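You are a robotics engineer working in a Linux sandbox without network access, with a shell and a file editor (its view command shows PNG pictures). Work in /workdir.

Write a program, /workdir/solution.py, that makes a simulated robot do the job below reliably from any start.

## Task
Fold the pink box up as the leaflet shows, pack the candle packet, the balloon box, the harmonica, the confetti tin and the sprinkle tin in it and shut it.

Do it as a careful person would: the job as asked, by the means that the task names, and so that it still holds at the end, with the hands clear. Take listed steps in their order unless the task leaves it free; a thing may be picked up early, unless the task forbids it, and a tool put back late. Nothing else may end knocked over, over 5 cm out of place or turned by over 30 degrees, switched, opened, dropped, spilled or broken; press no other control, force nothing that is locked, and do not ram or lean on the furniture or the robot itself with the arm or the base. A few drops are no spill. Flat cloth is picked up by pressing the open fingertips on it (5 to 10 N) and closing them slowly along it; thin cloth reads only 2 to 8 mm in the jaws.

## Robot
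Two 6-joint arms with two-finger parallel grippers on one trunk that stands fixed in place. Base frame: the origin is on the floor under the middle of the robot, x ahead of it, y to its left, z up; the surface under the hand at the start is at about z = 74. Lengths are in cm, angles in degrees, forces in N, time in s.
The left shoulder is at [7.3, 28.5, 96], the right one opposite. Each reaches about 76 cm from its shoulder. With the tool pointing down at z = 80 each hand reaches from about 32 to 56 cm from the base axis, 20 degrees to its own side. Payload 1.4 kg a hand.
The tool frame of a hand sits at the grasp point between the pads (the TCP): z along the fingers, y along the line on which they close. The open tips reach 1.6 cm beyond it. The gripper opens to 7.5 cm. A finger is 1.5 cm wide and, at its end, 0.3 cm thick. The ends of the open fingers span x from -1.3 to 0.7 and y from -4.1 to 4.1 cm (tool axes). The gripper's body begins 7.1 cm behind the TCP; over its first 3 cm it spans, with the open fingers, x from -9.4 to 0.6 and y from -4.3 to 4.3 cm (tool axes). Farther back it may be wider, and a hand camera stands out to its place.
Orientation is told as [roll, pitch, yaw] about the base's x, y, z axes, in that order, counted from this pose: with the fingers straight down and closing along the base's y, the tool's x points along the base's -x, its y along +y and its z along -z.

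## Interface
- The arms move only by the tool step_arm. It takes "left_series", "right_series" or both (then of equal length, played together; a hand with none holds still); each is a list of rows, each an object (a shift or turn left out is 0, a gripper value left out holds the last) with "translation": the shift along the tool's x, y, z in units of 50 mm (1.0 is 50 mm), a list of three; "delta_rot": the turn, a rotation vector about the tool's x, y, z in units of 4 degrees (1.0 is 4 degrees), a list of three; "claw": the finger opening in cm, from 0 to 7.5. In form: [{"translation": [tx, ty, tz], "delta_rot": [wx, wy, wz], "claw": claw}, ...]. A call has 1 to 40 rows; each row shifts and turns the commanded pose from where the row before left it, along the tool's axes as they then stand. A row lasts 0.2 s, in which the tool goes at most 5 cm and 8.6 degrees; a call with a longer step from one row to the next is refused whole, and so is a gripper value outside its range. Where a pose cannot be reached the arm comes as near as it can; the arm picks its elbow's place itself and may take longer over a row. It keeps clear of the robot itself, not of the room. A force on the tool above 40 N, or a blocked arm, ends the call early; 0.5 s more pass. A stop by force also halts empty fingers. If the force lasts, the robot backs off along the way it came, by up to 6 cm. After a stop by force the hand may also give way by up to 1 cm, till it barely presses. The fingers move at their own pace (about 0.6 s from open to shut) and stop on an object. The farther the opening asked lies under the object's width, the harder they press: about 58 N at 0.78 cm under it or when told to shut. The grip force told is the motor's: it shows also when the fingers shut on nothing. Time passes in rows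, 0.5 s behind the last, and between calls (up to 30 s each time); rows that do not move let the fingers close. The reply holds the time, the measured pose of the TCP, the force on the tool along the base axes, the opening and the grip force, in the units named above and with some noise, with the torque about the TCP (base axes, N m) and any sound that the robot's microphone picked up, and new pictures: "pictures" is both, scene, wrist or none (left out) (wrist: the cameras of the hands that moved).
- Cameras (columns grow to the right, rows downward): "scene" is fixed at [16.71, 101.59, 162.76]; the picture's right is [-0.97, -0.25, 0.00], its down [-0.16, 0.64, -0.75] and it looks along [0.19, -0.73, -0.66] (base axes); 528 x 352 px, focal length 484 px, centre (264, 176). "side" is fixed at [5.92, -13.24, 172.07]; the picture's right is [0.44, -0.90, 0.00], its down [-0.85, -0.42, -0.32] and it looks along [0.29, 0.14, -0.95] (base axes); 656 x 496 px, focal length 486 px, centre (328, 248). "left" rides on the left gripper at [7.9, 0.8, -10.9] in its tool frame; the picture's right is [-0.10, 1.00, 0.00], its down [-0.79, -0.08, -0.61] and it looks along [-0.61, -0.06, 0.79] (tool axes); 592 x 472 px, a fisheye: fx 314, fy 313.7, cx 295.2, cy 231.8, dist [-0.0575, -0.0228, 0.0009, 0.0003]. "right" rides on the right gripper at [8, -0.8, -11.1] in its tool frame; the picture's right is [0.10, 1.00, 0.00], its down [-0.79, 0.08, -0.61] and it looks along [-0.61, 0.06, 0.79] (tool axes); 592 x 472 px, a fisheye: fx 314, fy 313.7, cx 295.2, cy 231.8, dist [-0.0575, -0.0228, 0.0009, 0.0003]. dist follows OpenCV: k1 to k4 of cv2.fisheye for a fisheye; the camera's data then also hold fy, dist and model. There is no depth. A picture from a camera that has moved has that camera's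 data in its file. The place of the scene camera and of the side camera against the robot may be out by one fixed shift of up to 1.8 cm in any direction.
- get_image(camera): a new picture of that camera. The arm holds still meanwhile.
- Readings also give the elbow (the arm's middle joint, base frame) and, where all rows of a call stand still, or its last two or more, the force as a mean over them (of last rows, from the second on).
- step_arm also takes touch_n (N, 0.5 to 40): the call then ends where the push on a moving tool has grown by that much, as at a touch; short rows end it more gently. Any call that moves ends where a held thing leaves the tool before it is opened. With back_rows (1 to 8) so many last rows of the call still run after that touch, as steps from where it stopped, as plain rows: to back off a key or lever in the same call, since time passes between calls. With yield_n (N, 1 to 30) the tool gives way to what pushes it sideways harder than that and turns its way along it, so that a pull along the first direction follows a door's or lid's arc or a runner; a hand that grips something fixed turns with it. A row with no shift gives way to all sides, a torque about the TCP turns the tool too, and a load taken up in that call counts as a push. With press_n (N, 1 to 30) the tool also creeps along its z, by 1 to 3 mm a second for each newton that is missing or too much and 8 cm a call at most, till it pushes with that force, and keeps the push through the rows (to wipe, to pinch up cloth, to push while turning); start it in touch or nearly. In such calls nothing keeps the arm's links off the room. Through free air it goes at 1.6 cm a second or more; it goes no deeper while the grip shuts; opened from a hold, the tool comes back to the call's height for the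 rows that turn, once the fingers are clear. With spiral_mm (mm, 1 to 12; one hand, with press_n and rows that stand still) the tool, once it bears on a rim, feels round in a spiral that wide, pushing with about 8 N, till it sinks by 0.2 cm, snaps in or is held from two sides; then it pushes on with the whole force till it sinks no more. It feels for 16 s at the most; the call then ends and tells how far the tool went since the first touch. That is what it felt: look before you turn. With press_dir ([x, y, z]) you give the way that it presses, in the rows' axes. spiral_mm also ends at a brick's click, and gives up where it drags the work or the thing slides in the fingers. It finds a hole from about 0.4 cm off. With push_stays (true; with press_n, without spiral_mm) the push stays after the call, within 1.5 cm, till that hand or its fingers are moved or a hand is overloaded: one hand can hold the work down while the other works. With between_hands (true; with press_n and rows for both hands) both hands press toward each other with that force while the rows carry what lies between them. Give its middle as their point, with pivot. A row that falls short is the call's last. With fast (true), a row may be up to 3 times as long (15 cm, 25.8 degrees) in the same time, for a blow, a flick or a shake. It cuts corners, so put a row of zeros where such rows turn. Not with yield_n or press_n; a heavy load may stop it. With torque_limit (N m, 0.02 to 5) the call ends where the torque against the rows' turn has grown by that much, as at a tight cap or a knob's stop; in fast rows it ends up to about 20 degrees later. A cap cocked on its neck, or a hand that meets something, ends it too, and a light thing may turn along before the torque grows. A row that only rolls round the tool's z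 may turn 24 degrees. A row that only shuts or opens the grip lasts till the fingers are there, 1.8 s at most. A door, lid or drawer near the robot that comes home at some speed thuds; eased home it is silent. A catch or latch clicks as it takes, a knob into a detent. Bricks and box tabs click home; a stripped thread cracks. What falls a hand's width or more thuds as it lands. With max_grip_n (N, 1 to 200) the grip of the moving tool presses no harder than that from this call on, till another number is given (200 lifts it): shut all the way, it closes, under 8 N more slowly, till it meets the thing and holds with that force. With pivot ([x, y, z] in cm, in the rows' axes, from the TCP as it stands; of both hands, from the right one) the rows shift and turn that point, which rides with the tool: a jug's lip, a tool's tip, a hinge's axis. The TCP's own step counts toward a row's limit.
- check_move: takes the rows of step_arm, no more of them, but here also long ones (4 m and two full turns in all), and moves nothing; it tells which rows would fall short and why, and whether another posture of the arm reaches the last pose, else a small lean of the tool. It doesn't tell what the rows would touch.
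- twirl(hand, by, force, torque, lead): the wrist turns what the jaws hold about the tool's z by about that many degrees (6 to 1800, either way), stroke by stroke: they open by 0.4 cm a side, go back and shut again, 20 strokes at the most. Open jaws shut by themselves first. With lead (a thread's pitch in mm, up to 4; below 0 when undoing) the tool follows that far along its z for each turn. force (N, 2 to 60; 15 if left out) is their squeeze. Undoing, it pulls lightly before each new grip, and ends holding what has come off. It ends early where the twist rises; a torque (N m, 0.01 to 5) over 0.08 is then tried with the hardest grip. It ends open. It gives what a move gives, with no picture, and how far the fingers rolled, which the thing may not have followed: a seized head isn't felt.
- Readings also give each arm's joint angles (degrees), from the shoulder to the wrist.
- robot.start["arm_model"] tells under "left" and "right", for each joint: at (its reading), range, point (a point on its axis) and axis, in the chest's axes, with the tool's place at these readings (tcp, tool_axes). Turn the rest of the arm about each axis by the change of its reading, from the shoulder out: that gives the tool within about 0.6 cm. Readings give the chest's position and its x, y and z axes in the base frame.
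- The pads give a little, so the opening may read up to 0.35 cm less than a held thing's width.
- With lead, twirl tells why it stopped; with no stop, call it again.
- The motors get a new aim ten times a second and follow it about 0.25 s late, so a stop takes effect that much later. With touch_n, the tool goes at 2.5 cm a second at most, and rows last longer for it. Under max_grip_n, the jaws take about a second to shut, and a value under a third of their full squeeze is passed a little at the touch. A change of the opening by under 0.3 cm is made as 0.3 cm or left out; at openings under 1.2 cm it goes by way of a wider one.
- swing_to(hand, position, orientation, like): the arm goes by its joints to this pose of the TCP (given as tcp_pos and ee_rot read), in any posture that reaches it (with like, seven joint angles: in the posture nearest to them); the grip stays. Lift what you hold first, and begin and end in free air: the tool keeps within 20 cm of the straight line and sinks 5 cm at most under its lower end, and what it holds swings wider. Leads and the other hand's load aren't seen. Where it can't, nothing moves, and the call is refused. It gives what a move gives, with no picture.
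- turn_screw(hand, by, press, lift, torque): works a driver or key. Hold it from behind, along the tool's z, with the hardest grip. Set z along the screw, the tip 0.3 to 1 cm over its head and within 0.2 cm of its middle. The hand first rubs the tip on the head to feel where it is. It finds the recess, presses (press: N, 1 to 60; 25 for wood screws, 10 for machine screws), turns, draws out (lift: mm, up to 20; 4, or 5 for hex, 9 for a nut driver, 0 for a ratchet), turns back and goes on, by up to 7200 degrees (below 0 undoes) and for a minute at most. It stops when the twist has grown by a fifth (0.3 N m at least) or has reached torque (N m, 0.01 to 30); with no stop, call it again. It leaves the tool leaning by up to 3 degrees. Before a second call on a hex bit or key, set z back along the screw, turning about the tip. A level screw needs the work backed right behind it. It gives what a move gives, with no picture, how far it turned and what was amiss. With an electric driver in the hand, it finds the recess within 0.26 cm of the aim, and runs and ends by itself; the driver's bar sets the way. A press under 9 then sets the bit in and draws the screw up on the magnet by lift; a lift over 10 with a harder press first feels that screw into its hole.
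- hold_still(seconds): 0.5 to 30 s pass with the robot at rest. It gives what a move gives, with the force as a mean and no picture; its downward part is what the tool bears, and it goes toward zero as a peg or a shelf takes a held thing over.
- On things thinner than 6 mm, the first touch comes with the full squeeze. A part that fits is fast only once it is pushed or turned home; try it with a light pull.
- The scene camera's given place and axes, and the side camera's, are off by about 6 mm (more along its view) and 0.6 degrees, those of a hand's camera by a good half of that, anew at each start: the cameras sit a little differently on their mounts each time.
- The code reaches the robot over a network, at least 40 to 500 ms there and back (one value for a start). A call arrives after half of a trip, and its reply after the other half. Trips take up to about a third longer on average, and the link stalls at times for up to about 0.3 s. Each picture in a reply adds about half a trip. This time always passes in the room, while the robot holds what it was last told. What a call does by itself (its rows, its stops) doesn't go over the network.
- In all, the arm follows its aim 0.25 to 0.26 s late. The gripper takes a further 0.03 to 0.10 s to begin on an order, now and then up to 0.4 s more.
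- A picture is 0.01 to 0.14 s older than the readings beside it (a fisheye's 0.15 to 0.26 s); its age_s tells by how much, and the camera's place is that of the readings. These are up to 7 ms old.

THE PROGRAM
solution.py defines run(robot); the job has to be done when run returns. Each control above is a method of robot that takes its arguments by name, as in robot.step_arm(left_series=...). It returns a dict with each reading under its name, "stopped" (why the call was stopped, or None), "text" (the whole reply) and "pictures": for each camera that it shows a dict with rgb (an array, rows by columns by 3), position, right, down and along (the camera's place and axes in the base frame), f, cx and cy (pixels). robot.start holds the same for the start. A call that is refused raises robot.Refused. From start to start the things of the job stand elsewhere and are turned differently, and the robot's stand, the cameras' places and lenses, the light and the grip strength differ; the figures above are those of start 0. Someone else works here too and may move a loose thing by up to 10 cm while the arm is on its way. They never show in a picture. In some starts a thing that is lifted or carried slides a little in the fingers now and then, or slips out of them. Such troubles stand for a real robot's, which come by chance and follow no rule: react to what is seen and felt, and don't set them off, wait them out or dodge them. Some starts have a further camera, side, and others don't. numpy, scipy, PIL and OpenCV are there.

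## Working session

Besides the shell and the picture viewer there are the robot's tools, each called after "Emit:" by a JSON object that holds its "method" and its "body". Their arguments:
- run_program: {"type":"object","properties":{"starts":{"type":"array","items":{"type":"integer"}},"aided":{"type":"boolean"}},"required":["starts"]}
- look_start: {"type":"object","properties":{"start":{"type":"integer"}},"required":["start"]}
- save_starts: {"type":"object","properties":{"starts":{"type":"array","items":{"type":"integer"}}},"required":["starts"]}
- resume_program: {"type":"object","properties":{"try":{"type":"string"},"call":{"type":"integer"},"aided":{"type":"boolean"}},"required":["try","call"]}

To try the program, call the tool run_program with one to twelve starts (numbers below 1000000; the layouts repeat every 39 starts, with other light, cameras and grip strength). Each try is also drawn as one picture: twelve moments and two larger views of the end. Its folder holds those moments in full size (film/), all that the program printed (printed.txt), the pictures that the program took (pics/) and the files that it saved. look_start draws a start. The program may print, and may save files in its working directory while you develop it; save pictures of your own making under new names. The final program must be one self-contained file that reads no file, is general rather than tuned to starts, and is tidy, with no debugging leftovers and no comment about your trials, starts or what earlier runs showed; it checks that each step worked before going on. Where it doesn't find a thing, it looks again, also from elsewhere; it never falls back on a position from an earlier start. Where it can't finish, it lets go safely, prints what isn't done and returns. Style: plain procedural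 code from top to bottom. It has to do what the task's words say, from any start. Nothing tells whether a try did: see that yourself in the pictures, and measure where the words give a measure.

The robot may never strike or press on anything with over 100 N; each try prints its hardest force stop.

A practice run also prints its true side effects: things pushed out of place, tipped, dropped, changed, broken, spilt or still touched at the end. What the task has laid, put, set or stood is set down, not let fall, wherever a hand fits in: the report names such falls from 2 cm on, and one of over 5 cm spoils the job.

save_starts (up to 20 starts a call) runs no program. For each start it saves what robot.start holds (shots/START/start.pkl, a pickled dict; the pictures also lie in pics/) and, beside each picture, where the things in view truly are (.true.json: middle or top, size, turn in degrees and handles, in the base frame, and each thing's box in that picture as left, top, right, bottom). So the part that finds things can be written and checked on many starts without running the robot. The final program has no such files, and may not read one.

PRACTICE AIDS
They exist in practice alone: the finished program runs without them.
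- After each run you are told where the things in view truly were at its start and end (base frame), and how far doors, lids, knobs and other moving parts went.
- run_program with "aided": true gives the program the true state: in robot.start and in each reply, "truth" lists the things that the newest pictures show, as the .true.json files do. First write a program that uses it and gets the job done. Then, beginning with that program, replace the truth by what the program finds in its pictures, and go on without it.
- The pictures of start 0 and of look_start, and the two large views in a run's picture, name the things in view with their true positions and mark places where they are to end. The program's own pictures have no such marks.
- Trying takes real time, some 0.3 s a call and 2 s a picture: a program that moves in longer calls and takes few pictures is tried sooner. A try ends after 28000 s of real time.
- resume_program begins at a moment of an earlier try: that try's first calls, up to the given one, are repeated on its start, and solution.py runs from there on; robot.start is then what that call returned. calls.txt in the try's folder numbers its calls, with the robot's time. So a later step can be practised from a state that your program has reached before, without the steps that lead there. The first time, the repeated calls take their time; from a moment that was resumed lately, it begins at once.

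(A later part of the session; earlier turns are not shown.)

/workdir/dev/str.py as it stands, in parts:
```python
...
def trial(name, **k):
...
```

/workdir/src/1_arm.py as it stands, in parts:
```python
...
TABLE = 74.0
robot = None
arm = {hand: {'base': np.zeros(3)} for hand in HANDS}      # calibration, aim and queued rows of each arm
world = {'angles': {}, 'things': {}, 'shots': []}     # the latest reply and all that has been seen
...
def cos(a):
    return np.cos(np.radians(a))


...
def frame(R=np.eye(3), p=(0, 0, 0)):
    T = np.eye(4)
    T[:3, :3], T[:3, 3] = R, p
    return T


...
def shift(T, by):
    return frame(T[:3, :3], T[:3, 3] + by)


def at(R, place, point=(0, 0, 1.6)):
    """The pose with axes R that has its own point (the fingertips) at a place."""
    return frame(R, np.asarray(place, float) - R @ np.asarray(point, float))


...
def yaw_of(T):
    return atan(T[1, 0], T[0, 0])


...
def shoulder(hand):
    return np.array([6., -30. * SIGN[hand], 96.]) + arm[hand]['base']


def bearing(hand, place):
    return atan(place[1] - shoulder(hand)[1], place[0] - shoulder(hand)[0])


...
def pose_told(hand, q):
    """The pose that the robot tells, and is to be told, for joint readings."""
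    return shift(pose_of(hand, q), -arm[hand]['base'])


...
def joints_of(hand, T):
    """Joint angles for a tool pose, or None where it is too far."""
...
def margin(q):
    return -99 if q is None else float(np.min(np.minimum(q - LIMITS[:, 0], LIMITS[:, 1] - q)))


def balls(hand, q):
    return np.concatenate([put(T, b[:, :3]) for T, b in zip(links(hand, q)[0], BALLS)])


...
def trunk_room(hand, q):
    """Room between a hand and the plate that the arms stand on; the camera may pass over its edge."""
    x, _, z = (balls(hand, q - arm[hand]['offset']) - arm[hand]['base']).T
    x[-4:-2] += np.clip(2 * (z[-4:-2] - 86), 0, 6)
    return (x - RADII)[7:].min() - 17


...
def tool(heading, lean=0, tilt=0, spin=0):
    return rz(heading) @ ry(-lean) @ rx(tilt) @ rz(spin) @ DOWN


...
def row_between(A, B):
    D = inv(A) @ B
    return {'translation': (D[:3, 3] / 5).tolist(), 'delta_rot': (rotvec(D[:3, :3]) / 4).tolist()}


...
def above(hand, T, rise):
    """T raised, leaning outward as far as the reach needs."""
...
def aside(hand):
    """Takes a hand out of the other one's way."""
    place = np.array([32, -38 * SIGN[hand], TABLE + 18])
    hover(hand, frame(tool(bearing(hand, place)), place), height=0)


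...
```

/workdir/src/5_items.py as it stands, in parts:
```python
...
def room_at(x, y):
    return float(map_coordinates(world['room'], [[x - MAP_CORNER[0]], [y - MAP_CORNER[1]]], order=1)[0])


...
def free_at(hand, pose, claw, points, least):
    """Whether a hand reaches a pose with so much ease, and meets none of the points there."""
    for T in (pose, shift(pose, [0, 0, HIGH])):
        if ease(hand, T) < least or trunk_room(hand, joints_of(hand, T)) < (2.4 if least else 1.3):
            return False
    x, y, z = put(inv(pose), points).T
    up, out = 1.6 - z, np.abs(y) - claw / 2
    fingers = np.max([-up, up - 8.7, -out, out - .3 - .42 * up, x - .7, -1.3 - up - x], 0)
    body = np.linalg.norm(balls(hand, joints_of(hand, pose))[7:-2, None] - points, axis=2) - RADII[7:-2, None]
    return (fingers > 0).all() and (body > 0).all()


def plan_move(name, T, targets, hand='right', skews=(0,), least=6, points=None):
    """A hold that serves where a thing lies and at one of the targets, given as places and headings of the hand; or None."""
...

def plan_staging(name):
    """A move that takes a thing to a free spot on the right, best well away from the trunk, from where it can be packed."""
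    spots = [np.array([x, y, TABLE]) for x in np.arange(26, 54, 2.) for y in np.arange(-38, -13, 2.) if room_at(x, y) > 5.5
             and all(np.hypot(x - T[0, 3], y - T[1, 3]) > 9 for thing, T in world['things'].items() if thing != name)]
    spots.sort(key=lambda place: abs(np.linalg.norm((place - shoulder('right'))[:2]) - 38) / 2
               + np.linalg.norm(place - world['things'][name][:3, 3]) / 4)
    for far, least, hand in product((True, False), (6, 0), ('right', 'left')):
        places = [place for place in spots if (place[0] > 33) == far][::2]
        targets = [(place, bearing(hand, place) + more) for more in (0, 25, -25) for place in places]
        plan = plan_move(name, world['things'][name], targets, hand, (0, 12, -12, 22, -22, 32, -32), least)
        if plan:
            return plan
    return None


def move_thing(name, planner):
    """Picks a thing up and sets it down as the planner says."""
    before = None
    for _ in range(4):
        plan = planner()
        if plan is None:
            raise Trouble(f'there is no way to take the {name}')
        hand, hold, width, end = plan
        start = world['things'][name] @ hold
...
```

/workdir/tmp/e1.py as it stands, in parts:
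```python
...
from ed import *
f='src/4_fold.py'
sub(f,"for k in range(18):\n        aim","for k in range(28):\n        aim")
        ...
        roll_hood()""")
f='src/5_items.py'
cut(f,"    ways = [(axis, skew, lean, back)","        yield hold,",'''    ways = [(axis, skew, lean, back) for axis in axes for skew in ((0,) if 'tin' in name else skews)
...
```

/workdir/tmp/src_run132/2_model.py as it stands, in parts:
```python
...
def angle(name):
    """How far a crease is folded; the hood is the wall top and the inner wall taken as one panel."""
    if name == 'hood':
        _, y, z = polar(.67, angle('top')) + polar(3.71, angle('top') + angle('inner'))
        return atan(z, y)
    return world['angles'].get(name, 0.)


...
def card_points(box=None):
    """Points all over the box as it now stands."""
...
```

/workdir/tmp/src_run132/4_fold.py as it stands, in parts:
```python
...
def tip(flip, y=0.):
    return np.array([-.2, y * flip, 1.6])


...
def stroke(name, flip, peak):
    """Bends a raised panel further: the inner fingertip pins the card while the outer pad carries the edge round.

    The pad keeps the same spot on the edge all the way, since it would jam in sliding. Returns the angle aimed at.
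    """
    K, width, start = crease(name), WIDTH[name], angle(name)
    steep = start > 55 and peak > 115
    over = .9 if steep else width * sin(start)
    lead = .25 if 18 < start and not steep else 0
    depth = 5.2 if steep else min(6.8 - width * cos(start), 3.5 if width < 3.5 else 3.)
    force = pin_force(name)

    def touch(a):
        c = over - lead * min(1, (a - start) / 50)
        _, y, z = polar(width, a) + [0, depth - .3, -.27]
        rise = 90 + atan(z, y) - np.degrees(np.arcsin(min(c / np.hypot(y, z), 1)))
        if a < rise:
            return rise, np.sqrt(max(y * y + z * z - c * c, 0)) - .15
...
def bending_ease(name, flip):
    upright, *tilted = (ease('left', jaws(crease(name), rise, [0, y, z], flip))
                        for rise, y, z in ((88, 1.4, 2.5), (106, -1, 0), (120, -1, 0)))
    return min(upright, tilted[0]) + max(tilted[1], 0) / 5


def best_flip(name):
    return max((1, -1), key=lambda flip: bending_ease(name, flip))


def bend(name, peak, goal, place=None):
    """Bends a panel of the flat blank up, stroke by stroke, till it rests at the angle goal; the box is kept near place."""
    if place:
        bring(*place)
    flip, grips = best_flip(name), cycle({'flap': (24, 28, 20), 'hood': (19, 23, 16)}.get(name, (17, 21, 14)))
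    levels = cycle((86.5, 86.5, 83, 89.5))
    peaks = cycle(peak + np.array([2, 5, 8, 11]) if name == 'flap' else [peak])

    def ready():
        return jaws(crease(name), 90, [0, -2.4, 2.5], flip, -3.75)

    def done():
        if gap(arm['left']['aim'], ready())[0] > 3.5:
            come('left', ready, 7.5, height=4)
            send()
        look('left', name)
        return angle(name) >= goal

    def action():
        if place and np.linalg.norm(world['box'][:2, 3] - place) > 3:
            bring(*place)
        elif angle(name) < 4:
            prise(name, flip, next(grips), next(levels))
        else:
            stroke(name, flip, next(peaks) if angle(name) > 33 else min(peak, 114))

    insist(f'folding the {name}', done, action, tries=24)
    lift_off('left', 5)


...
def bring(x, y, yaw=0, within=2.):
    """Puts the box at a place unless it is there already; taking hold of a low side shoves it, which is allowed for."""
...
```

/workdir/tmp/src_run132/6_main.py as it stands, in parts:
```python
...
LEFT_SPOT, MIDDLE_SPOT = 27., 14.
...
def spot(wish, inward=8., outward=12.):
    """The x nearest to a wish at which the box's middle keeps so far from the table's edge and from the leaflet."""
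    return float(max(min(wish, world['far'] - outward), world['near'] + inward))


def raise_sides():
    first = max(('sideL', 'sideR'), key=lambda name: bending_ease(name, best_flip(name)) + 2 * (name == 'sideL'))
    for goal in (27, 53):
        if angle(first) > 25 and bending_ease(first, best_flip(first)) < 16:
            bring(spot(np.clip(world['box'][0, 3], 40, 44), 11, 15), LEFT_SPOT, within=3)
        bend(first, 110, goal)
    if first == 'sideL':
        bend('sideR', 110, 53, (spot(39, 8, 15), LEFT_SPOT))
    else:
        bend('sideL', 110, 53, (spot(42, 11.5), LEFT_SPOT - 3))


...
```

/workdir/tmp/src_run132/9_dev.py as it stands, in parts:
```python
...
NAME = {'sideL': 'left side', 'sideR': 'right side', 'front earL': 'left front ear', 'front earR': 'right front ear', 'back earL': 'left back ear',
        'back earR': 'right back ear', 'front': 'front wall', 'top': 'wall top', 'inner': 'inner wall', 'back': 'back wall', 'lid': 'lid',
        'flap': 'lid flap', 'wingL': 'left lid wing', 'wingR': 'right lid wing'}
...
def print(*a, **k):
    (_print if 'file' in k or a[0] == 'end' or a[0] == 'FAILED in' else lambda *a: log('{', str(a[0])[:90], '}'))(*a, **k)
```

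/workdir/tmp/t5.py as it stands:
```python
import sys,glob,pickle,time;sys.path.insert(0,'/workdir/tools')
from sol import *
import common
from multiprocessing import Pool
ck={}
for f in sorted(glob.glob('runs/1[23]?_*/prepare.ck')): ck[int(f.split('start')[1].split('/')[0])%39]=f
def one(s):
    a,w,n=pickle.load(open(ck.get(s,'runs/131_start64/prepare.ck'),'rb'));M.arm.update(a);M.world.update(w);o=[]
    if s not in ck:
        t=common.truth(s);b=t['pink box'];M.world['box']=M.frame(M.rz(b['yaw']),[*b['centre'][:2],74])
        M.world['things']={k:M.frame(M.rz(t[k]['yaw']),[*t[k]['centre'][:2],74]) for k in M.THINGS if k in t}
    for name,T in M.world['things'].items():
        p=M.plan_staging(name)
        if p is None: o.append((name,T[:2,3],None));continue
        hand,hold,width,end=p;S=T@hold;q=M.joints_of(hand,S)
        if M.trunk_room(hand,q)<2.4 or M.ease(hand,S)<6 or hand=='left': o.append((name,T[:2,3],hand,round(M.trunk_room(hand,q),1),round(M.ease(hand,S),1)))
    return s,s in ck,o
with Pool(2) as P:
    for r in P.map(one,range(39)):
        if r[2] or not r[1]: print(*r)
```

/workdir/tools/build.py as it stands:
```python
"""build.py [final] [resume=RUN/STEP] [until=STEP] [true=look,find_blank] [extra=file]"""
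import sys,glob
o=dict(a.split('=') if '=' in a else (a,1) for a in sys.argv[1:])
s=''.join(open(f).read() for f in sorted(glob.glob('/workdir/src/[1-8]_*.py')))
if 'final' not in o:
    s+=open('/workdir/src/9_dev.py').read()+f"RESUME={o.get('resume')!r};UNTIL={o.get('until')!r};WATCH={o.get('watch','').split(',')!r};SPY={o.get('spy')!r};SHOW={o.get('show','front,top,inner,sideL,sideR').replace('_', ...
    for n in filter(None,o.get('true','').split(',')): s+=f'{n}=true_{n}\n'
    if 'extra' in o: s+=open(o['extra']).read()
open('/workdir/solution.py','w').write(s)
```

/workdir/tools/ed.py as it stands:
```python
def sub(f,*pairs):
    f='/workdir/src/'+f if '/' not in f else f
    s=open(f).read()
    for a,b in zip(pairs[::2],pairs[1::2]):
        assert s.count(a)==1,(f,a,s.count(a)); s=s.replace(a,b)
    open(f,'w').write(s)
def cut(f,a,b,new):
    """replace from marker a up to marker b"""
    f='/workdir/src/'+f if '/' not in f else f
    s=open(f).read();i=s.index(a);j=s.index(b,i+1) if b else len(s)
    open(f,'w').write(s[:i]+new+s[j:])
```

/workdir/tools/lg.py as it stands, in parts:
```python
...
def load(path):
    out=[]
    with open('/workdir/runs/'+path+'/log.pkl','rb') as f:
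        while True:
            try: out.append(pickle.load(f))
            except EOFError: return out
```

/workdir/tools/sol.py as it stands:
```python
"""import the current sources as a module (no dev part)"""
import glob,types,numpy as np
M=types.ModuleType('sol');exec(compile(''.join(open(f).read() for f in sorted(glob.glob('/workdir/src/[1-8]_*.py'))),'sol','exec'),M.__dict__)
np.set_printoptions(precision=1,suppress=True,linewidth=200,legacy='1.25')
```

```bash
cd /workdir && cut -c1-250 runs/135_start261/trace.txt
```

```text
FIRST 99: 
 {'SAG': 17, 'DEEP': 4, 'SPLIT': True} flip 1 
  a30 30 @44.8,26.4 [-6.6  1.1 -0.4] F [  2.  -1. -21.] w6.4 g0 lack [-0.1 -1.   0.1 -0.7 -0.8 -0.5] 
  a45 44 @44.8,26.4 [-6.6  1.2 -0.4] F [  5.  -0. -19.] w6.0 g3 lack [ 0.2 -0.7 -0.7  0.4 -0.5 -0.5] 
  a60 57 @44.9,26.4 [-6.7  1.1 -0.4] F [  5.  -1. -19.] w5.6 g0 lack [ 0.2 -0.6 -1.   0.6 -0.4 -0.4] 
  a75 68 @45.2,26.5 [-7.1  1.1 -0.5] F [  7.   0. -20.] w4.9 g0 lack [ 0.3 -0.7 -1.1  0.8 -0.4 -0.6] 
  a90 75 @45.7,26.5 [-7.7  1.1 -0.5] F [  7.  -1. -16.] w4.2 g0 lack [ 0.3 -0.9 -0.9  0.4 -0.4 -0.5] 
  a106 73 @46.7,26.7 [-8.9  1.  -0.4] F [  8.  -1. -15.] w3.5 g0 lack [ 0.2 -0.7 -1.3  0.3 -0.7 -0.6] [108 sL=36 @47,27/-0 e0.9] 
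 {'SAG': 17, 'DEEP': 4} flip 1 [111 sL=52 e0.8] 
```

```bash
cd /workdir && cat > tools/v.sh <<'E'
# v.sh CK NAME "kwargs" [count]
python - "$2" "$3" "${4:-2}" <<'F'
import sys
open('/workdir/dev/str.py','w').write(open('/workdir/dev/str0.py').read()+f'''
def first():
    for _ in range({sys.argv[3]}):
        if angle({sys.argv[1]!r}) < 50: trial({sys.argv[1]!r}, {sys.argv[2]})
''')
F
python tools/build.py resume=$1 until=first extra=dev/str.py
E
bash tools/v.sh 133_start261/99_stroke sideL "DEEP=4"
```

```text
(no output)
```

Emit:
{"method": "resume_program", "body": {"try": "133_start261", "call": 99, "aided": true}}

```text
start 261: the program ran to its end; ended at 301 s after 6 calls; force stops 0; side effects: none; picture: runs/136_start261/film.png
truly, at the start (base frame, cm): pink box middle [52.2, 7.9, 74.1], turned -31.0 degrees; candle packet middle [40.2, -17.9, 74.8], turned -82.0 degrees; pink box inside top [52.3, 8.1, 74.3], turned -31.0 degrees; balloon box middle [54.1, -18.9, 74.9], turned -130.0 degrees; harmonica middle [35.4, -6.2, 74.8], turned -176.0 degrees; confetti tin middle [35.1, -25.1, 74.8], turned -19.0 degrees; sprinkle tin middle [42.3, -30.7, 74.9], turned 160.0 degrees; pink box left front ear middle [37.8, 6.3, 74.1], turned to 0.0 degrees (shut 90.0, open 0.0); pink box left side middle [42.2, 13.8, 74.1], turned to 0.0 degrees (shut 90.0, open 0.0); pink box inner wall middle [45.5, -3.4, 74.1], turned to 0.0 degrees (shut 90.0, open 0.0); pink box wall top middle [46.7, -1.5, 74.1], turned to -0.0 degrees (shut 90.0, open 0.0); pink box front wall middle [47.8, 0.5, 74.1], turned to -0.0 degrees (shut 90.0, open 0.0); pink box left back ear middle [46.6, 21.2, 74.1], turned to 0.0 degrees (shut 90.0, open 0.0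); pink box right front ear middle [57.7, -5.5, 74.1], turned to 0.0 degrees (shut 90.0, open 0.0); pink box back wall middle [56.6, 15.3, 74.1], turned to -0.0 degrees (shut 90.0, open 0.0); pink box left lid wing middle [51.8, 28.0, 74.1], turned to 0.0 degrees (shut 90.0, open 0.0)
truly, at the end (base frame, cm): pink box middle [47.7, 26.7, 74.2], turned -1.0 degrees; candle packet middle [40.2, -17.9, 74.8], turned -82.0 degrees; pink box inside top [47.7, 26.8, 74.3], turned -1.0 degrees; balloon box middle [54.1, -18.9, 74.9], turned -130.0 degrees; harmonica middle [52.1, -27.7, 74.8], turned -177.0 degrees; confetti tin middle [35.1, -25.1, 74.8], turned -19.0 degrees; sprinkle tin middle [42.3, -30.7, 74.9], turned 160.0 degrees; pink box left side middle [36.7, 26.9, 75.6], turned to 47.8 degrees (shut 90.0, open 0.0); pink box left front ear middle [36.5, 18.2, 75.6], turned to 0.0 degrees (shut 90.0, open 0.0); pink box left back ear middle [36.9, 35.5, 75.6], turned to 0.0 degrees (shut 90.0, open 0.0); pink box front wall middle [47.5, 18.0, 74.2], turned to 0.1 degrees (shut 90.0, open 0.0); pink box back wall middle [47.9, 35.3, 74.2], turned to 0.0 degrees (shut 90.0, open 0.0); pink box wall top middle [47.4, 15.7, 74.2], turned to 0.0 degrees (shut 90.0, open 0.0); pink box inner wall middle [47.4, 13.5, 74.2], turned to 0.0 degrees (shut 90.0, open 0.0); pink box left lid wing middle [37.4, 43.9, 74.2], turned to 0.0 degrees (shut 90.0, open 0.0); pink box lid middle [48.1, 43.4, 74.2], turned to -0.0 degrees (shut 90.0, open 0.0)
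truly, parts that move: pink box left front ear turns from 90 (shut) to 0 (open) degrees: 0 at the start, 0 to 0 on the way, 0 at the end; pink box left side turns from 90 (shut) to 0 (open) degrees: 0 at the start, 0 to 47.8 on the way, 47.8 at the end; pink box inner wall turns from 90 (shut) to 0 (open) degrees: 0 at the start, 0 to 0 on the way, 0 at the end; pink box wall top turns from 90 (shut) to 0 (open) degrees: -0 at the start, -0 to -0 on the way, 0 at the end; pink box front wall turns from 90 (shut) to 0 (open) degrees: -0 at the start, -0 to 0.1 on the way, 0.1 at the end; pink box left back ear turns from 90 (shut) to 0 (open) degrees: 0 at the start, 0 to 0 on the way, 0 at the end; pink box right front ear turns from 90 (shut) to 0 (open) degrees: 0 at the start, 0 to 0 on the way, 0 at the end; pink box back wall turns from 90 (shut) to 0 (open) degrees: -0 at the start, -0 to -0 on the way, 0 at the end
end 105 {'sL': 48}
```

```bash
cd /workdir && bash tools/v.sh 133_start261/99_stroke sideL "DEEP=4, SAG=17, LEAD=.9, SPAN=75"
```

```text
(no output)
```

Emit:
{"method": "resume_program", "body": {"try": "133_start261", "call": 99, "aided": true}}

```text
start 261: the program ran to its end; ended at 301 s after 6 calls; force stops 0; side effects: none; picture: runs/137_start261/film.png
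truly, at the start (base frame, cm): pink box middle [52.2, 7.9, 74.1], turned -31.0 degrees; candle packet middle [40.2, -17.9, 74.8], turned -82.0 degrees; pink box inside top [52.3, 8.1, 74.3], turned -31.0 degrees; balloon box middle [54.1, -18.9, 74.9], turned -130.0 degrees; harmonica middle [35.4, -6.2, 74.8], turned -176.0 degrees; confetti tin middle [35.1, -25.1, 74.8], turned -19.0 degrees; sprinkle tin middle [42.3, -30.7, 74.9], turned 160.0 degrees; pink box left front ear middle [37.8, 6.3, 74.1], turned to 0.0 degrees (shut 90.0, open 0.0); pink box left side middle [42.2, 13.8, 74.1], turned to 0.0 degrees (shut 90.0, open 0.0); pink box inner wall middle [45.5, -3.4, 74.1], turned to 0.0 degrees (shut 90.0, open 0.0); pink box wall top middle [46.7, -1.5, 74.1], turned to -0.0 degrees (shut 90.0, open 0.0); pink box front wall middle [47.8, 0.5, 74.1], turned to -0.0 degrees (shut 90.0, open 0.0); pink box left back ear middle [46.6, 21.2, 74.1], turned to 0.0 degrees (shut 90.0, open 0.0); pink box right front ear middle [57.7, -5.5, 74.1], turned to 0.0 degrees (shut 90.0, open 0.0); pink box back wall middle [56.6, 15.3, 74.1], turned to -0.0 degrees (shut 90.0, open 0.0); pink box left lid wing middle [51.8, 28.0, 74.1], turned to 0.0 degrees (shut 90.0, open 0.0)
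truly, at the end (base frame, cm): pink box middle [46.0, 26.6, 74.1], turned -1.0 degrees; candle packet middle [40.2, -17.9, 74.8], turned -82.0 degrees; pink box inside top [46.0, 26.8, 74.3], turned -1.0 degrees; balloon box middle [54.1, -18.9, 74.9], turned -130.0 degrees; harmonica middle [52.1, -27.7, 74.8], turned -177.0 degrees; confetti tin middle [35.1, -25.1, 74.8], turned -19.0 degrees; sprinkle tin middle [42.3, -30.7, 74.9], turned 160.0 degrees; pink box left side middle [35.0, 26.9, 75.5], turned to 44.9 degrees (shut 90.0, open 0.0); pink box left front ear middle [34.8, 18.1, 75.5], turned to 0.0 degrees (shut 90.0, open 0.0); pink box left back ear middle [35.2, 35.4, 75.5], turned to 0.0 degrees (shut 90.0, open 0.0); pink box front wall middle [45.8, 18.0, 74.2], turned to 0.0 degrees (shut 90.0, open 0.0); pink box back wall middle [46.2, 35.2, 74.1], turned to -0.0 degrees (shut 90.0, open 0.0); pink box wall top middle [45.7, 15.7, 74.2], turned to 0.0 degrees (shut 90.0, open 0.0); pink box inner wall middle [45.7, 13.4, 74.2], turned to 0.0 degrees (shut 90.0, open 0.0); pink box left lid wing middle [35.8, 43.8, 74.2], turned to 0.0 degrees (shut 90.0, open 0.0); pink box lid middle [46.4, 43.3, 74.1], turned to 0.0 degrees (shut 90.0, open 0.0)
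truly, parts that move: pink box left front ear turns from 90 (shut) to 0 (open) degrees: 0 at the start, 0 to 0 on the way, 0 at the end; pink box left side turns from 90 (shut) to 0 (open) degrees: 0 at the start, 0 to 44.9 on the way, 44.9 at the end; pink box inner wall turns from 90 (shut) to 0 (open) degrees: 0 at the start, 0 to 0 on the way, 0 at the end; pink box wall top turns from 90 (shut) to 0 (open) degrees: -0 at the start, -0 to -0 on the way, 0 at the end; pink box front wall turns from 90 (shut) to 0 (open) degrees: -0 at the start, -0 to -0 on the way, 0 at the end; pink box left back ear turns from 90 (shut) to 0 (open) degrees: 0 at the start, 0 to 0 on the way, 0 at the end; pink box right front ear turns from 90 (shut) to 0 (open) degrees: 0 at the start, 0 to 0 on the way, 0 at the end; pink box back wall turns from 90 (shut) to 0 (open) degrees: -0 at the start, -0 to -0 on the way, -0 at the end
end 105 {'sL': 45}
```

```bash
cd /workdir && cut -c1-250 runs/13[67]_start261/trace.txt
```

```text
FIRST 99: 
 {'DEEP': 4} flip 1 [102 sL=36 @47,27/-1 e0.9] 
 {'DEEP': 4} flip 1 [105 sL=48 @48,27/-1 e0.8] 

FIRST 99: 
 {'DEEP': 4, 'SAG': 17, 'LEAD': 0.9, 'SPAN': 75} flip 1 [102 sL=35 @46,27/-1 e0.9] 
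 {'DEEP': 4, 'SAG': 17, 'LEAD': 0.9, 'SPAN': 75} flip 1 [105 sL=45 e0.9] 
```

```bash
cd /workdir && python - <<'E'
import sys;sys.path.insert(0,'tools')
from ed import *
sub('4_fold.py',"min(6.8 - width * cos(start), 3.5 if width < 3.5 else 3.)","min(6.8 - width * cos(start), 4. if 'side' in name else 3. if name == 'hood' else 3.5)",
"def bend(name, peak, goal, place=None):","def bend(name, peak, goal, place=None, slack=3.):",
"np.linalg.norm(world['box'][:2, 3] - place) > 3:","np.linalg.norm(world['box'][:2, 3] - place[:2]) > slack:")
sub('6_main.py',"""    for goal in (27, 53):
        if angle(first) > 25 and bending_ease(first, best_flip(first)) < 16:
            bring(spot(np.clip(world['box'][0, 3], 40, 44), 11, 15), LEFT_SPOT, within=3)
        bend(first, 110, goal)
""","""    bend(first, 110, 27)
    if bending_ease(first, best_flip(first)) < 16:
        bring(spot(np.clip(world['box'][0, 3], 40, 44), 11, 15), LEFT_SPOT, within=3)
    bend(first, 110, 53, (*world['box'][:2, 3], yaw_of(world['box'])), slack=6)
""")
E
cat > dev/trunk.py <<'E'
def first():
    out = []
    for hand, y in (('right', 11.), ('right', -8.), ('left', 11.)):
        for heading, lean in [(h, l) for h in (-60, -30, 0, 30, 60, 90) for l in (-33, -15, 0, 20)] + [(h, l) for h in (120, 150, 165, 180, -120, -90) for l in (0, 20, 35, 50)]:
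            for z in (.7, 3.3, 6.2):
                Ts = [at(tool(heading, lean), [x, y, TABLE + z], tip(1)) for x in np.arange(31, 15.9, -.5)]
                qs = [joints_of(hand, T) for T in Ts]
                if min(margin(q) for q in qs) < 3: continue
                P = [arm[hand]['command'], pose_told(hand, joints_of(hand, above(hand, Ts[0], 8)) - arm[hand]['offset'])] + [pose_told(hand, q - arm[hand]['offset']) for q in qs]
                try: r = robot.check_move(**{hand + '_series': [row_between(a, b) for a, b in zip(P, P[1:])]})
                except robot.Refused as why: r = {'text': 'refused ' + str(why)}
                out.append((hand, y, heading, lean, z, qs, r['text']))
        aside(hand)
    pickle.dump(out, open('trunk.pkl', 'wb'))
E
python tools/build.py resume=133_start69/43_move_thing until=first extra=dev/trunk.py; ls runs/133_start69/*.ck | xargs -n1 basename | tr '\n' ' '
```

```text
102_move_thing.ck 107_move_thing.ck 111_move_thing.ck 115_move_thing.ck 31_scan_table.ck 43_move_thing.ck 54_move_thing.ck 68_move_thing.ck 70_scan_table.ck 79_move_thing.ck 88_move_thing.ck prepare.ck 
```

Emit:
{"method": "resume_program", "body": {"try": "133_start69", "call": 43, "aided": true}}

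```text
start 69: the program ran to its end; ended at 177 s after 228 calls; force stops 0; side effects: none; picture: runs/138_start69/film.png
truly, at the start (base frame, cm): pink box middle [35.7, 21.6, 74.1], turned 19.0 degrees; candle packet middle [39.2, -20.7, 74.8], turned -4.0 degrees; pink box inside top [35.6, 21.8, 74.3], turned 19.0 degrees; balloon box middle [30.2, -2.6, 74.9], turned 147.0 degrees; harmonica middle [21.0, -3.6, 74.8], turned 83.0 degrees; confetti tin middle [42.2, 0.7, 74.8], turned 103.0 degrees; sprinkle tin middle [18.4, 11.1, 74.9], turned -108.0 degrees; pink box back wall middle [32.8, 29.8, 74.1], turned to -0.0 degrees (shut 90.0, open 0.0); pink box left front ear middle [27.7, 9.6, 74.1], turned to 0.0 degrees (shut 90.0, open 0.0); pink box left side middle [24.7, 17.8, 74.1], turned to 0.0 degrees (shut 90.0, open 0.0); pink box left back ear middle [21.9, 25.9, 74.1], turned to 0.0 degrees (shut 90.0, open 0.0); pink box lid middle [30.2, 37.4, 74.1], turned to -0.0 degrees (shut 90.0, open 0.0); pink box front wall middle [38.6, 13.5, 74.1], turned to -0.0 degrees (shut 90.0, open 0.0); pink box left lid wing middle [20.0, 34.1, 74.1], turned to 0.0 degrees (shut 90.0, open 0.0); pink box inner wall middle [40.0, 9.2, 74.1], turned to 0.0 degrees (shut 90.0, open 0.0); pink box wall top middle [39.3, 11.3, 74.1], turned to -0.0 degrees (shut 90.0, open 0.0)
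truly, at the end (base frame, cm): pink box middle [35.7, 21.6, 74.1], turned 19.0 degrees; candle packet middle [39.2, -20.7, 74.8], turned -4.0 degrees; pink box inside top [35.6, 21.8, 74.3], turned 19.0 degrees; balloon box middle [30.2, -2.6, 74.9], turned 147.0 degrees; harmonica middle [21.0, -3.6, 74.8], turned 83.0 degrees; confetti tin middle [42.2, 0.7, 74.8], turned 103.0 degrees; sprinkle tin middle [18.4, 11.1, 74.9], turned -108.0 degrees; pink box lid middle [30.2, 37.4, 74.1], turned to -0.0 degrees (shut 90.0, open 0.0); pink box lid flap middle [27.6, 44.7, 74.1], turned to 0.0 degrees (shut 90.0, open 0.0); pink box back wall middle [32.8, 29.8, 74.1], turned to -0.0 degrees (shut 90.0, open 0.0); pink box right lid wing middle [40.1, 41.2, 74.1], turned to 0.0 degrees (shut 90.0, open 0.0); pink box left lid wing middle [20.0, 34.1, 74.1], turned to 0.0 degrees (shut 90.0, open 0.0); pink box right back ear middle [43.8, 33.5, 74.1], turned to 0.0 degrees (shut 90.0, open 0.0); pink box left back ear middle [21.9, 25.9, 74.1], turned to 0.0 degrees (shut 90.0, open 0.0); pink box right side middle [46.7, 25.5, 74.1], turned to 0.0 degrees (shut 90.0, open 0.0); pink box left side middle [24.7, 17.8, 74.1], turned to 0.0 degrees (shut 90.0, open 0.0)
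truly, parts that move: pink box back wall turns from 90 (shut) to 0 (open) degrees: -0 at the start, -0 to -0 on the way, -0 at the end; pink box left front ear turns from 90 (shut) to 0 (open) degrees: 0 at the start, 0 to 0 on the way, 0 at the end; pink box left side turns from 90 (shut) to 0 (open) degrees: 0 at the start, 0 to 0 on the way, 0 at the end; pink box left back ear turns from 90 (shut) to 0 (open) degrees: 0 at the start, 0 to 0 on the way, 0 at the end; pink box lid turns from 90 (shut) to 0 (open) degrees: -0 at the start, -0 to -0 on the way, -0 at the end; pink box front wall turns from 90 (shut) to 0 (open) degrees: -0 at the start, -0 to -0 on the way, -0 at the end; pink box left lid wing turns from 90 (shut) to 0 (open) degrees: 0 at the start, 0 to 0 on the way, 0 at the end; pink box inner wall turns from 90 (shut) to 0 (open) degrees: 0 at the start, 0 to 0 on the way, 0 at the end
end 271 {}
```

```bash
cd /workdir && export OMP_NUM_THREADS=1 && python - <<'E'
import pickle
o=pickle.load(open('runs/138_start69/trunk.pkl','rb'));print(len(o))
for r in o[:2]+o[40:41]: print(r[:5],r[6][:900])
E
```

```text
225
('right', 11.0, -30, -33, 0.7) right hand would fall short: row 29, 30, 31, 32 (row 29: the arm would meet the robot's body; short by 0.4 cm and 0.0 degrees; no clear posture reaches the last pose from here; it does with the tool turned by [-7.0, 26.0, 13.0] degrees about the base axes)
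('right', 11.0, -30, -33, 3.3) right hand would fall short: row 28, 29, 30, 31, 32 (row 28: the arm would meet the robot's body; short by 0.7 cm and 0.0 degrees; no clear posture reaches the last pose from here)
('right', 11.0, 120, 20, 3.3) right hand would fall short: row 16, 17, 18, 19, 20, 21, 22, 23, 24, 25, 26, 27, 28, 29, 30, 31, 32 (row 16: the arm would meet the robot's body; short by 0.6 cm and 0.0 degrees; no clear posture reaches the last pose from here)
```

```bash
cd /workdir && export OMP_NUM_THREADS=1 && cat > tmp/t11.py <<'E'
import sys,re,pickle;sys.path.insert(0,'/workdir/tools')
from sol import *
a,w,n=pickle.load(open('runs/133_start69/43_move_thing.ck','rb'));M.arm.update(a);M.world.update(w)
print({h:(a[h]['offset'].round(1),a[h]['base'].round(1)) for h in a}, w['things']['sprinkle tin'][:2,3], pickle.load(open('runs/133_start69/115_move_thing.ck','rb'))[1]['things']['sprinkle tin'][:2,3])
o=pickle.load(open('runs/138_start69/trunk.pkl','rb'));T={};D=[]
for hand,y,h,l,z,qs,text in o:
    m=re.search(r"row (\d+): the arm would meet the robot's body; short by ([\d.]+)",text)
    if not m or int(m[1])<3: T.setdefault((hand,y,h,l),[]).append('   -   ' if 'short' not in text else '   ?   ');continue
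    k=int(m[1])-2;x=31-.5*k;q=qs[k]
    B=M.balls(hand,q-M.arm[hand]['offset'])-M.arm[hand]['base'];X,_,Z=B.T;X=X.copy();X[-4:-2]+=np.clip(2*(Z[-4:-2]-86),0,6);i=7+(X-M.RADII)[7:].argmin()
    T.setdefault((hand,y,h,l),[]).append('%.1f:%+.1f#%d'%(x+.25,M.trunk_room(hand,q)+.25,i));D.append((hand,qs[k],qs[k-1]))
pickle.dump(D,open('tmp/trunk.pkl','wb'))
for k,v in T.items(): print(k[0][0],*k[1:],*v)
E
python tmp/t11.py
```

```text
{'left': (array([-0.6,  0.2,  0.8, -0.4, -2. ,  0.5]), array([0.3, 0.4, 0.3])), 'right': (array([-0.4,  0.3,  0.5,  2.7, -1.7,  2.6]), array([ 1.4, -0.6, -0.2]))} [18.2 10.9] [18.1 10.3]
r 11.0 -30 -33 17.8:+0.5#21 18.2:+1.0#21 19.2:+2.0#21
r 11.0 -30 -15 19.2:+0.3#18 19.2:+0.3#18 19.2:+0.3#18
r 11.0 -30 0 20.8:-3.2#18 20.8:-1.3#18 20.2:-1.8#18
r 11.0 -30 20    ?    27.8:-1.3#18 22.2:-3.2#18
r 11.0 0 0 18.2:-7.1#18 18.2:-4.6#18 18.2:-4.7#18
r 11.0 0 20    ?    29.8:-1.0#18 19.8:-7.1#18
r 11.0 30 0 21.2:-3.0#18 21.2:-0.2#18 20.2:-1.3#18
r 11.0 30 20 29.2:-1.5#18 27.8:-1.3#18 22.2:-2.6#18
r 11.0 60 0 22.8:+0.5#17 22.8:+0.5#17 22.2:-0.0#17
r 11.0 60 20 24.2:-1.9#18 24.2:-0.1#18 23.2:-0.8#17
r 11.0 90 0 23.8:+0.3#13 23.8:+0.3#13 22.8:-0.8#13
r 11.0 90 20 23.8:+0.3#13 23.2:-0.2#13 22.8:-0.7#13
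r 11.0 120 0 27.2:+0.7#13 27.2:+0.7#13 24.2:-2.4#13
r 11.0 120 20 25.2:+0.6#13 24.2:-0.4#13 22.2:-2.4#13
r 11.0 120 35 24.2:+1.3#13 22.8:-0.3#13 21.2:-1.8#13
r 11.0 120 50 22.8:+1.3#13 21.8:+0.3#13 20.8:-0.7#13
r 11.0 150 0 28.2:+0.2#13 27.8:-0.3#13 24.2:-3.9#13
r 11.0 150 20 25.2:+0.6#13 24.2:-0.4#13 21.2:-3.5#13
r 11.0 150 35 23.2:+1.3#13 21.2:-0.7#13 20.2:-1.7#13
r 11.0 150 50 20.8:+1.6#13 19.8:+0.5#13 18.8:-0.5#13
r 11.0 165 0    ?       ?       ?   
r 11.0 165 20    ?       ?       ?   
r -8.0 -60 -33 20.2:+1.1#16 20.2:+1.1#16 20.2:+1.0#16
r -8.0 -60 -15 21.2:+0.7#16 21.2:+0.7#16 21.2:+0.7#16
r -8.0 -30 -33 17.2:+0.4#21 17.8:+0.9#21 18.8:+1.8#21
r -8.0 -30 -15 18.8:+0.1#18 18.8:+0.1#18 18.8:+0.1#18
r -8.0 -30 0 20.2:-4.0#18 20.2:-1.5#18 19.8:-2.0#18
r -8.0 -30 20 30.2:-0.7#18 28.2:-0.8#18 21.8:-3.4#18
r -8.0 0 -33    -    16.2:-0.4#21 17.8:+1.1#21
r -8.0 0 -15 16.2:-2.8#18 17.2:-1.8#18 17.2:-1.8#18
r -8.0 0 0 17.8:-7.8#18 17.8:-4.8#18 17.8:-4.8#18
r -8.0 0 20    ?    30.2:-0.4#18 19.8:-6.8#18
r -8.0 30 -33 17.8:+0.9#21
r -8.0 30 -15 19.2:+0.9#17 19.2:+0.9#17 19.2:+0.9#17
r -8.0 30 0 20.8:-3.5#18 20.8:-0.4#18 20.2:-0.9#18
r -8.0 30 20 28.8:-1.6#18 27.8:-1.1#18 21.8:-2.8#18
r -8.0 60 -33 20.8:+1.3#17
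r -8.0 60 -15 21.8:+1.0#17 21.8:+1.0#17 21.2:+0.5#17
r -8.0 60 0 22.8:+0.8#17 22.8:+0.8#17 21.8:-0.2#17
r -8.0 60 20 23.8:-2.0#18 23.8:-0.3#18 22.8:-0.9#17
r -8.0 90 -33 23.2:-0.0#13 23.2:-0.0#13 23.8:+0.5#13
r -8.0 90 -15 23.2:+0.0#13 23.2:+0.0#13 23.2:+0.0#13
r -8.0 90 0 23.2:+0.1#13 23.2:+0.1#13 22.2:-0.9#13
r -8.0 90 20 23.2:+0.2#13 22.8:-0.4#13 22.2:-0.9#13
r -8.0 120 0 26.8:+0.5#13 26.8:+0.5#13 24.2:-2.1#13
r -8.0 120 20 25.2:+1.0#13 24.2:-0.0#13 22.2:-2.1#13
r -8.0 120 35 23.8:+1.1#13 22.8:+0.1#13 21.2:-1.5#13
r -8.0 120 50 22.2:+1.2#13 21.8:+0.7#13 20.2:-0.9#13
r -8.0 150 0 27.8:+0.1#13 27.8:+0.0#13 24.2:-3.6#13
r -8.0 150 20 24.8:+0.4#13 23.8:-0.6#13 21.2:-3.1#13
r -8.0 165 0    ?       ?       ?   
l 11.0 -60 -33 20.2:+1.6#16 20.2:+1.5#16
l 11.0 -60 -15 21.2:+1.2#16 21.2:+1.2#16 20.8:+0.7#16
l 11.0 -60 0 22.2:+1.0#16 22.2:+1.0#16 21.2:-0.0#16
l 11.0 -60 20 23.2:-2.2#18 23.2:-0.8#18 22.8:-0.2#16
l 11.0 -30 -33 17.2:+1.0#21 17.8:+1.4#21
l 11.0 -30 -15 18.2:+0.7#16 18.2:+0.6#16 18.8:+1.1#16
l 11.0 -30 0 19.8:-3.9#18 19.8:-0.9#18 19.8:-0.9#18
l 11.0 -30 20 28.8:-1.2#18 27.2:-1.5#18 21.8:-2.3#18
l 11.0 0 -33    -       -    16.8:+0.6#21
l 11.0 0 -15    -    16.2:-2.0#18 16.8:-1.5#18
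l 11.0 0 0 17.2:-7.9#18 17.2:-4.5#18 17.2:-4.6#18
l 11.0 0 20 30.8:-0.9#18 29.8:-0.9#18 18.8:-6.9#18
l 11.0 30 -33 16.8:+0.4#21 17.8:+1.3#21 18.8:+2.3#21
l 11.0 30 -15 18.2:+0.4#18 18.2:+0.6#18 18.8:+1.1#18
l 11.0 30 0 19.8:-4.5#18 19.8:-1.0#18 19.8:-1.0#18
l 11.0 30 20 29.8:-0.3#18 28.8:-0.5#18 21.8:-2.4#18
l 11.0 60 -33 19.8:+1.2#17 19.8:+1.2#17 19.8:+1.2#17
l 11.0 60 -15 20.8:+0.9#17 20.8:+0.8#17 20.8:+0.8#17
l 11.0 60 0 21.8:+0.5#18 21.8:+0.5#17 21.2:+0.0#17
l 11.0 -120 0 26.2:+0.8#12 26.2:+0.7#12 24.2:-1.3#12
l 11.0 -120 20 24.2:+0.7#12 23.8:+0.2#12 21.8:-1.8#12
l 11.0 -120 35 23.2:+1.3#12 22.2:+0.3#12 20.8:-1.2#12
l 11.0 -120 50 21.8:+1.4#12 21.2:+0.9#12 20.2:-0.1#12
l 11.0 -90 0 22.8:+0.5#12 22.8:+0.4#12 21.8:-0.6#12
l 11.0 -90 20 22.2:+0.0#12 22.2:+0.0#12 22.2:-0.0#12
l 11.0 -90 35 22.2:+0.1#12 22.2:+0.1#12 22.2:+0.0#12
```

```bash
cd /workdir && python - <<'E'
import sys;sys.path.insert(0,'tools')
from ed import *
cut('5_items.py','def plan_staging(name):','def move_thing(','''def plan_staging(name):
    """A move that takes a thing to a free spot on the right, from where it can be packed, or at least farther from the trunk."""
    def free(x, y):
        others = [T[:2, 3] for thing, T in world['things'].items() if thing != name]
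        return room_at(x, y) > 5.5 and np.hypot(*(card - [x, y]).T).min() > 5 and np.hypot(*(np.array(others) - [x, y]).T).min() > 9

    start, card = world['things'][name], card_points()[:, :2]
    spots = [np.array([x, y, TABLE]) for x in np.arange(26, 54, 2.) for y in np.arange(-38, 14, 2.) if free(x, y)]
    spots.sort(key=lambda place: abs(np.linalg.norm((place - shoulder('right'))[:2]) - 38) / 2 + np.linalg.norm(place - start[:3, 3]) / 4)
    ranks = [[place for place in spots if place[1] < -13 and place[0] > 33], [place for place in spots if place[1] < -13],
             [place for place in spots if place[0] > start[0, 3] + 6]]
    for places, least, hand in product(ranks, (6, 0), ('right', 'left')):
        targets = [(place, bearing(hand, place) + more) for more in (0, 25, -25) for place in places[::2]]
        plan = plan_move(name, start, targets, hand, (0, 12, -12, 22, -22, 32, -32), least)
        if plan:
            return plan
    return None


''')
E
python tools/build.py; export OMP_NUM_THREADS=1; cat > tmp/t6.py <<'E'
import sys,glob,pickle,time;sys.path.insert(0,'/workdir/tools')
from sol import *
for ck in ('43_move_thing','68_move_thing','115_move_thing'):
  a,w,n=pickle.load(open(f'runs/133_start69/{ck}.ck','rb'));M.arm.update(a);M.world.update(w)
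  for name in ('sprinkle tin','harmonica'):
    t=time.time();p=M.plan_staging(name);T=w['things'][name]
    if p:
        S=T@p[1];print(ck,name,T[:2,3].round(1),p[0],'heading',round(M.yaw_of(S@M.frame(M.DOWN))),'lean',round(float(np.degrees(np.arccos(-S[2,2])))),'to',p[3][:3,3].round(),'room',[round(M.trunk_room(p[0],M.joints_of(p[0],M.shift(S,[0,0,z]))),1) for z in (0,2.5,5.5)],'%.1fs'%(time.time()-t))
    else: print(ck,name,None)
E
python tmp/t6.py; python tools/mont.py 3 .8 runs/133_start69/pics/07[0-9]_right.png runs/133_start69/pics/08[0-3]_right.png; python - <<'E'
import sys;sys.path.insert(0,'/workdir/tools')
import lg
for c in lg.load('133_start69'):
    if c[0]=='call' and 79<c[1]<84: print(c[1],c[2],len(c[3].get('right_series',[])),c[4].get('right_tcp_pos'),c[4].get('right_ee_rot'),[v for k,v in c[4].items() if 'out of' in k])
E
```

```text
43_move_thing sprinkle tin None
43_move_thing harmonica [20.8 -3.7] left heading -129 lean 53 to [ 45. -15.  76.] room [1.4, 1.4, 1.3] 0.8s
68_move_thing sprinkle tin [18.4 10.7] right heading 165 lean 53 to [ 42. -38.  76.] room [1.4, 1.4, 1.4] 1.0s
68_move_thing harmonica [21.  -3.9] right heading 60 lean 33 to [ 39. -34.  76.] room [1.5, 1.5, 1.5] 0.7s
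115_move_thing sprinkle tin [18.1 10.3] left heading 0 lean 28 to [26.  2. 76.] room [1.8, 1.8, 1.8] 4.3s
115_move_thing harmonica [ 39.2 -35.8] right heading -9 lean 20 to [ 43. -38.  76.] room [7.3, 8.5, 13.2] 0.0s
80 step_arm 18 [20.72, -2.49, 82.6] [0.0, 24.5, 53.8] []
81 get_image 0 None None []
82 step_arm 3 [20.73, -2.34, 81.24] [-0.1, 24.5, 54.8] ["row 1 (row 1: the arm would meet the robot's body; short by 1.0 cm and 1.0 degrees)"]
83 swing_to 0 [20.78, -2.36, 81.26] [-0.1, 24.4, 54.6] []Traceback (most recent call last):
  File "/workdir/tools/mont.py", line 13, in <module>
    mont(sys.argv[3:],int(sys.argv[1]),scale=float(sys.argv[2]))
    ~~~~^^^^^^^^^^^^^^^^^^^^^^^^^^^^^^^^^^^^^^^^^^^^^^^^^^^^^^^^
  File "/workdir/tools/mont.py", line 4, in mont
    ims=[Image.open(f).convert('RGB') for f in files]
         ~~~~~~~~~~^^^
    fp = builtins.open(filename, "rb")
FileNotFoundError: [Errno 2] No such file or directory: 'runs/133_start69/pics/08[0-3]_right.png'
```

View /workdir/tmp/a.png

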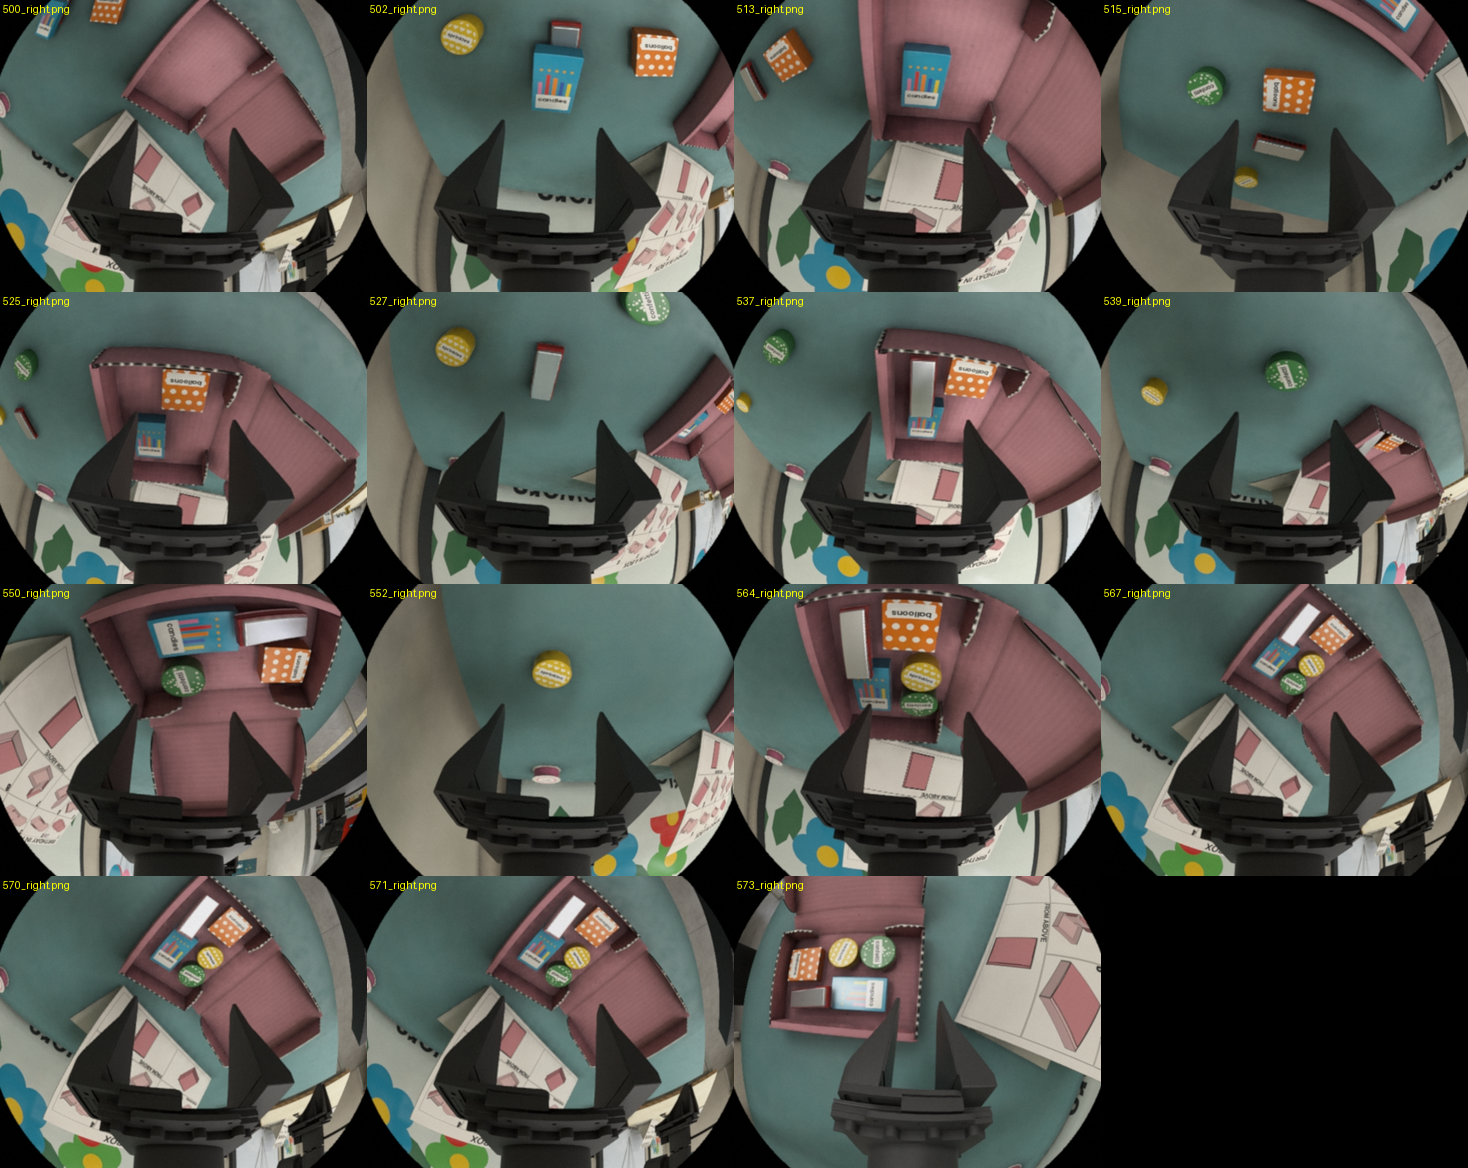

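```bash
cd /workdir && python - <<'E'
import sys;sys.path.insert(0,'tools')
from ed import *
sub('1_arm.py',"np.clip(2 * (z[-4:-2] - 86), 0, 6)","np.interp(z[-4:-2], (86, 88.5, 89.5), (0, 5, 14))")
sub('5_items.py',"< (2.4 if least else 1.3):","< min(2.4, 1.3 + least / 2):",
"if place[0] > start[0, 3] + 6]]","if start[0, 3] + 6 < place[0] < 37]]",
"for places, least, hand in product(ranks, (6, 0), ('right', 'left')):","for least, places, hand in product((6, 1, 0), ranks, ('right', 'left')):")
E
python tools/build.py; export OMP_NUM_THREADS=1; python tmp/t6.py; python tmp/t5.py; ls runs/133_start69/pics | grep -E "^0[6-8].*png" | tr '\n' ' '
```

```text
43_move_thing sprinkle tin None
43_move_thing harmonica [20.8 -3.7] left heading -129 lean 53 to [ 45. -15.  76.] room [1.4, 1.4, 1.3] 3.1s
68_move_thing sprinkle tin [18.4 10.7] right heading 165 lean 53 to [ 42. -38.  76.] room [1.4, 1.4, 1.4] 4.5s
68_move_thing harmonica [21.  -3.9] right heading 50 lean 28 to [ 41. -38.  76.] room [2.3, 2.3, 2.3] 1.5s
115_move_thing sprinkle tin [18.1 10.3] left heading 0 lean 28 to [26.  2. 76.] room [1.8, 1.8, 1.8] 6.1s
115_move_thing harmonica [ 39.2 -35.8] right heading -9 lean 20 to [ 43. -38.  76.] room [7.3, 8.5, 14.9] 0.0s
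2 False []
8 False [('sprinkle tin', array([68.5,  3.5]), 'left', 35.8, 10.1)]
11 True [('balloon box', array([71.5, -3.1]), 'right', 35.2, 2.1)]
15 False []
30 True [('sprinkle tin', array([18.2, 10.9]), None), ('harmonica', array([20.8, -3.7]), 'left', 1.4, 2.1)]
31 True [('sprinkle tin', array([66.9,  2.6]), 'left', 34.5, 10.1)]
32 False []
061_right.png 072_right.png 075_right.png 089_right.png 
```

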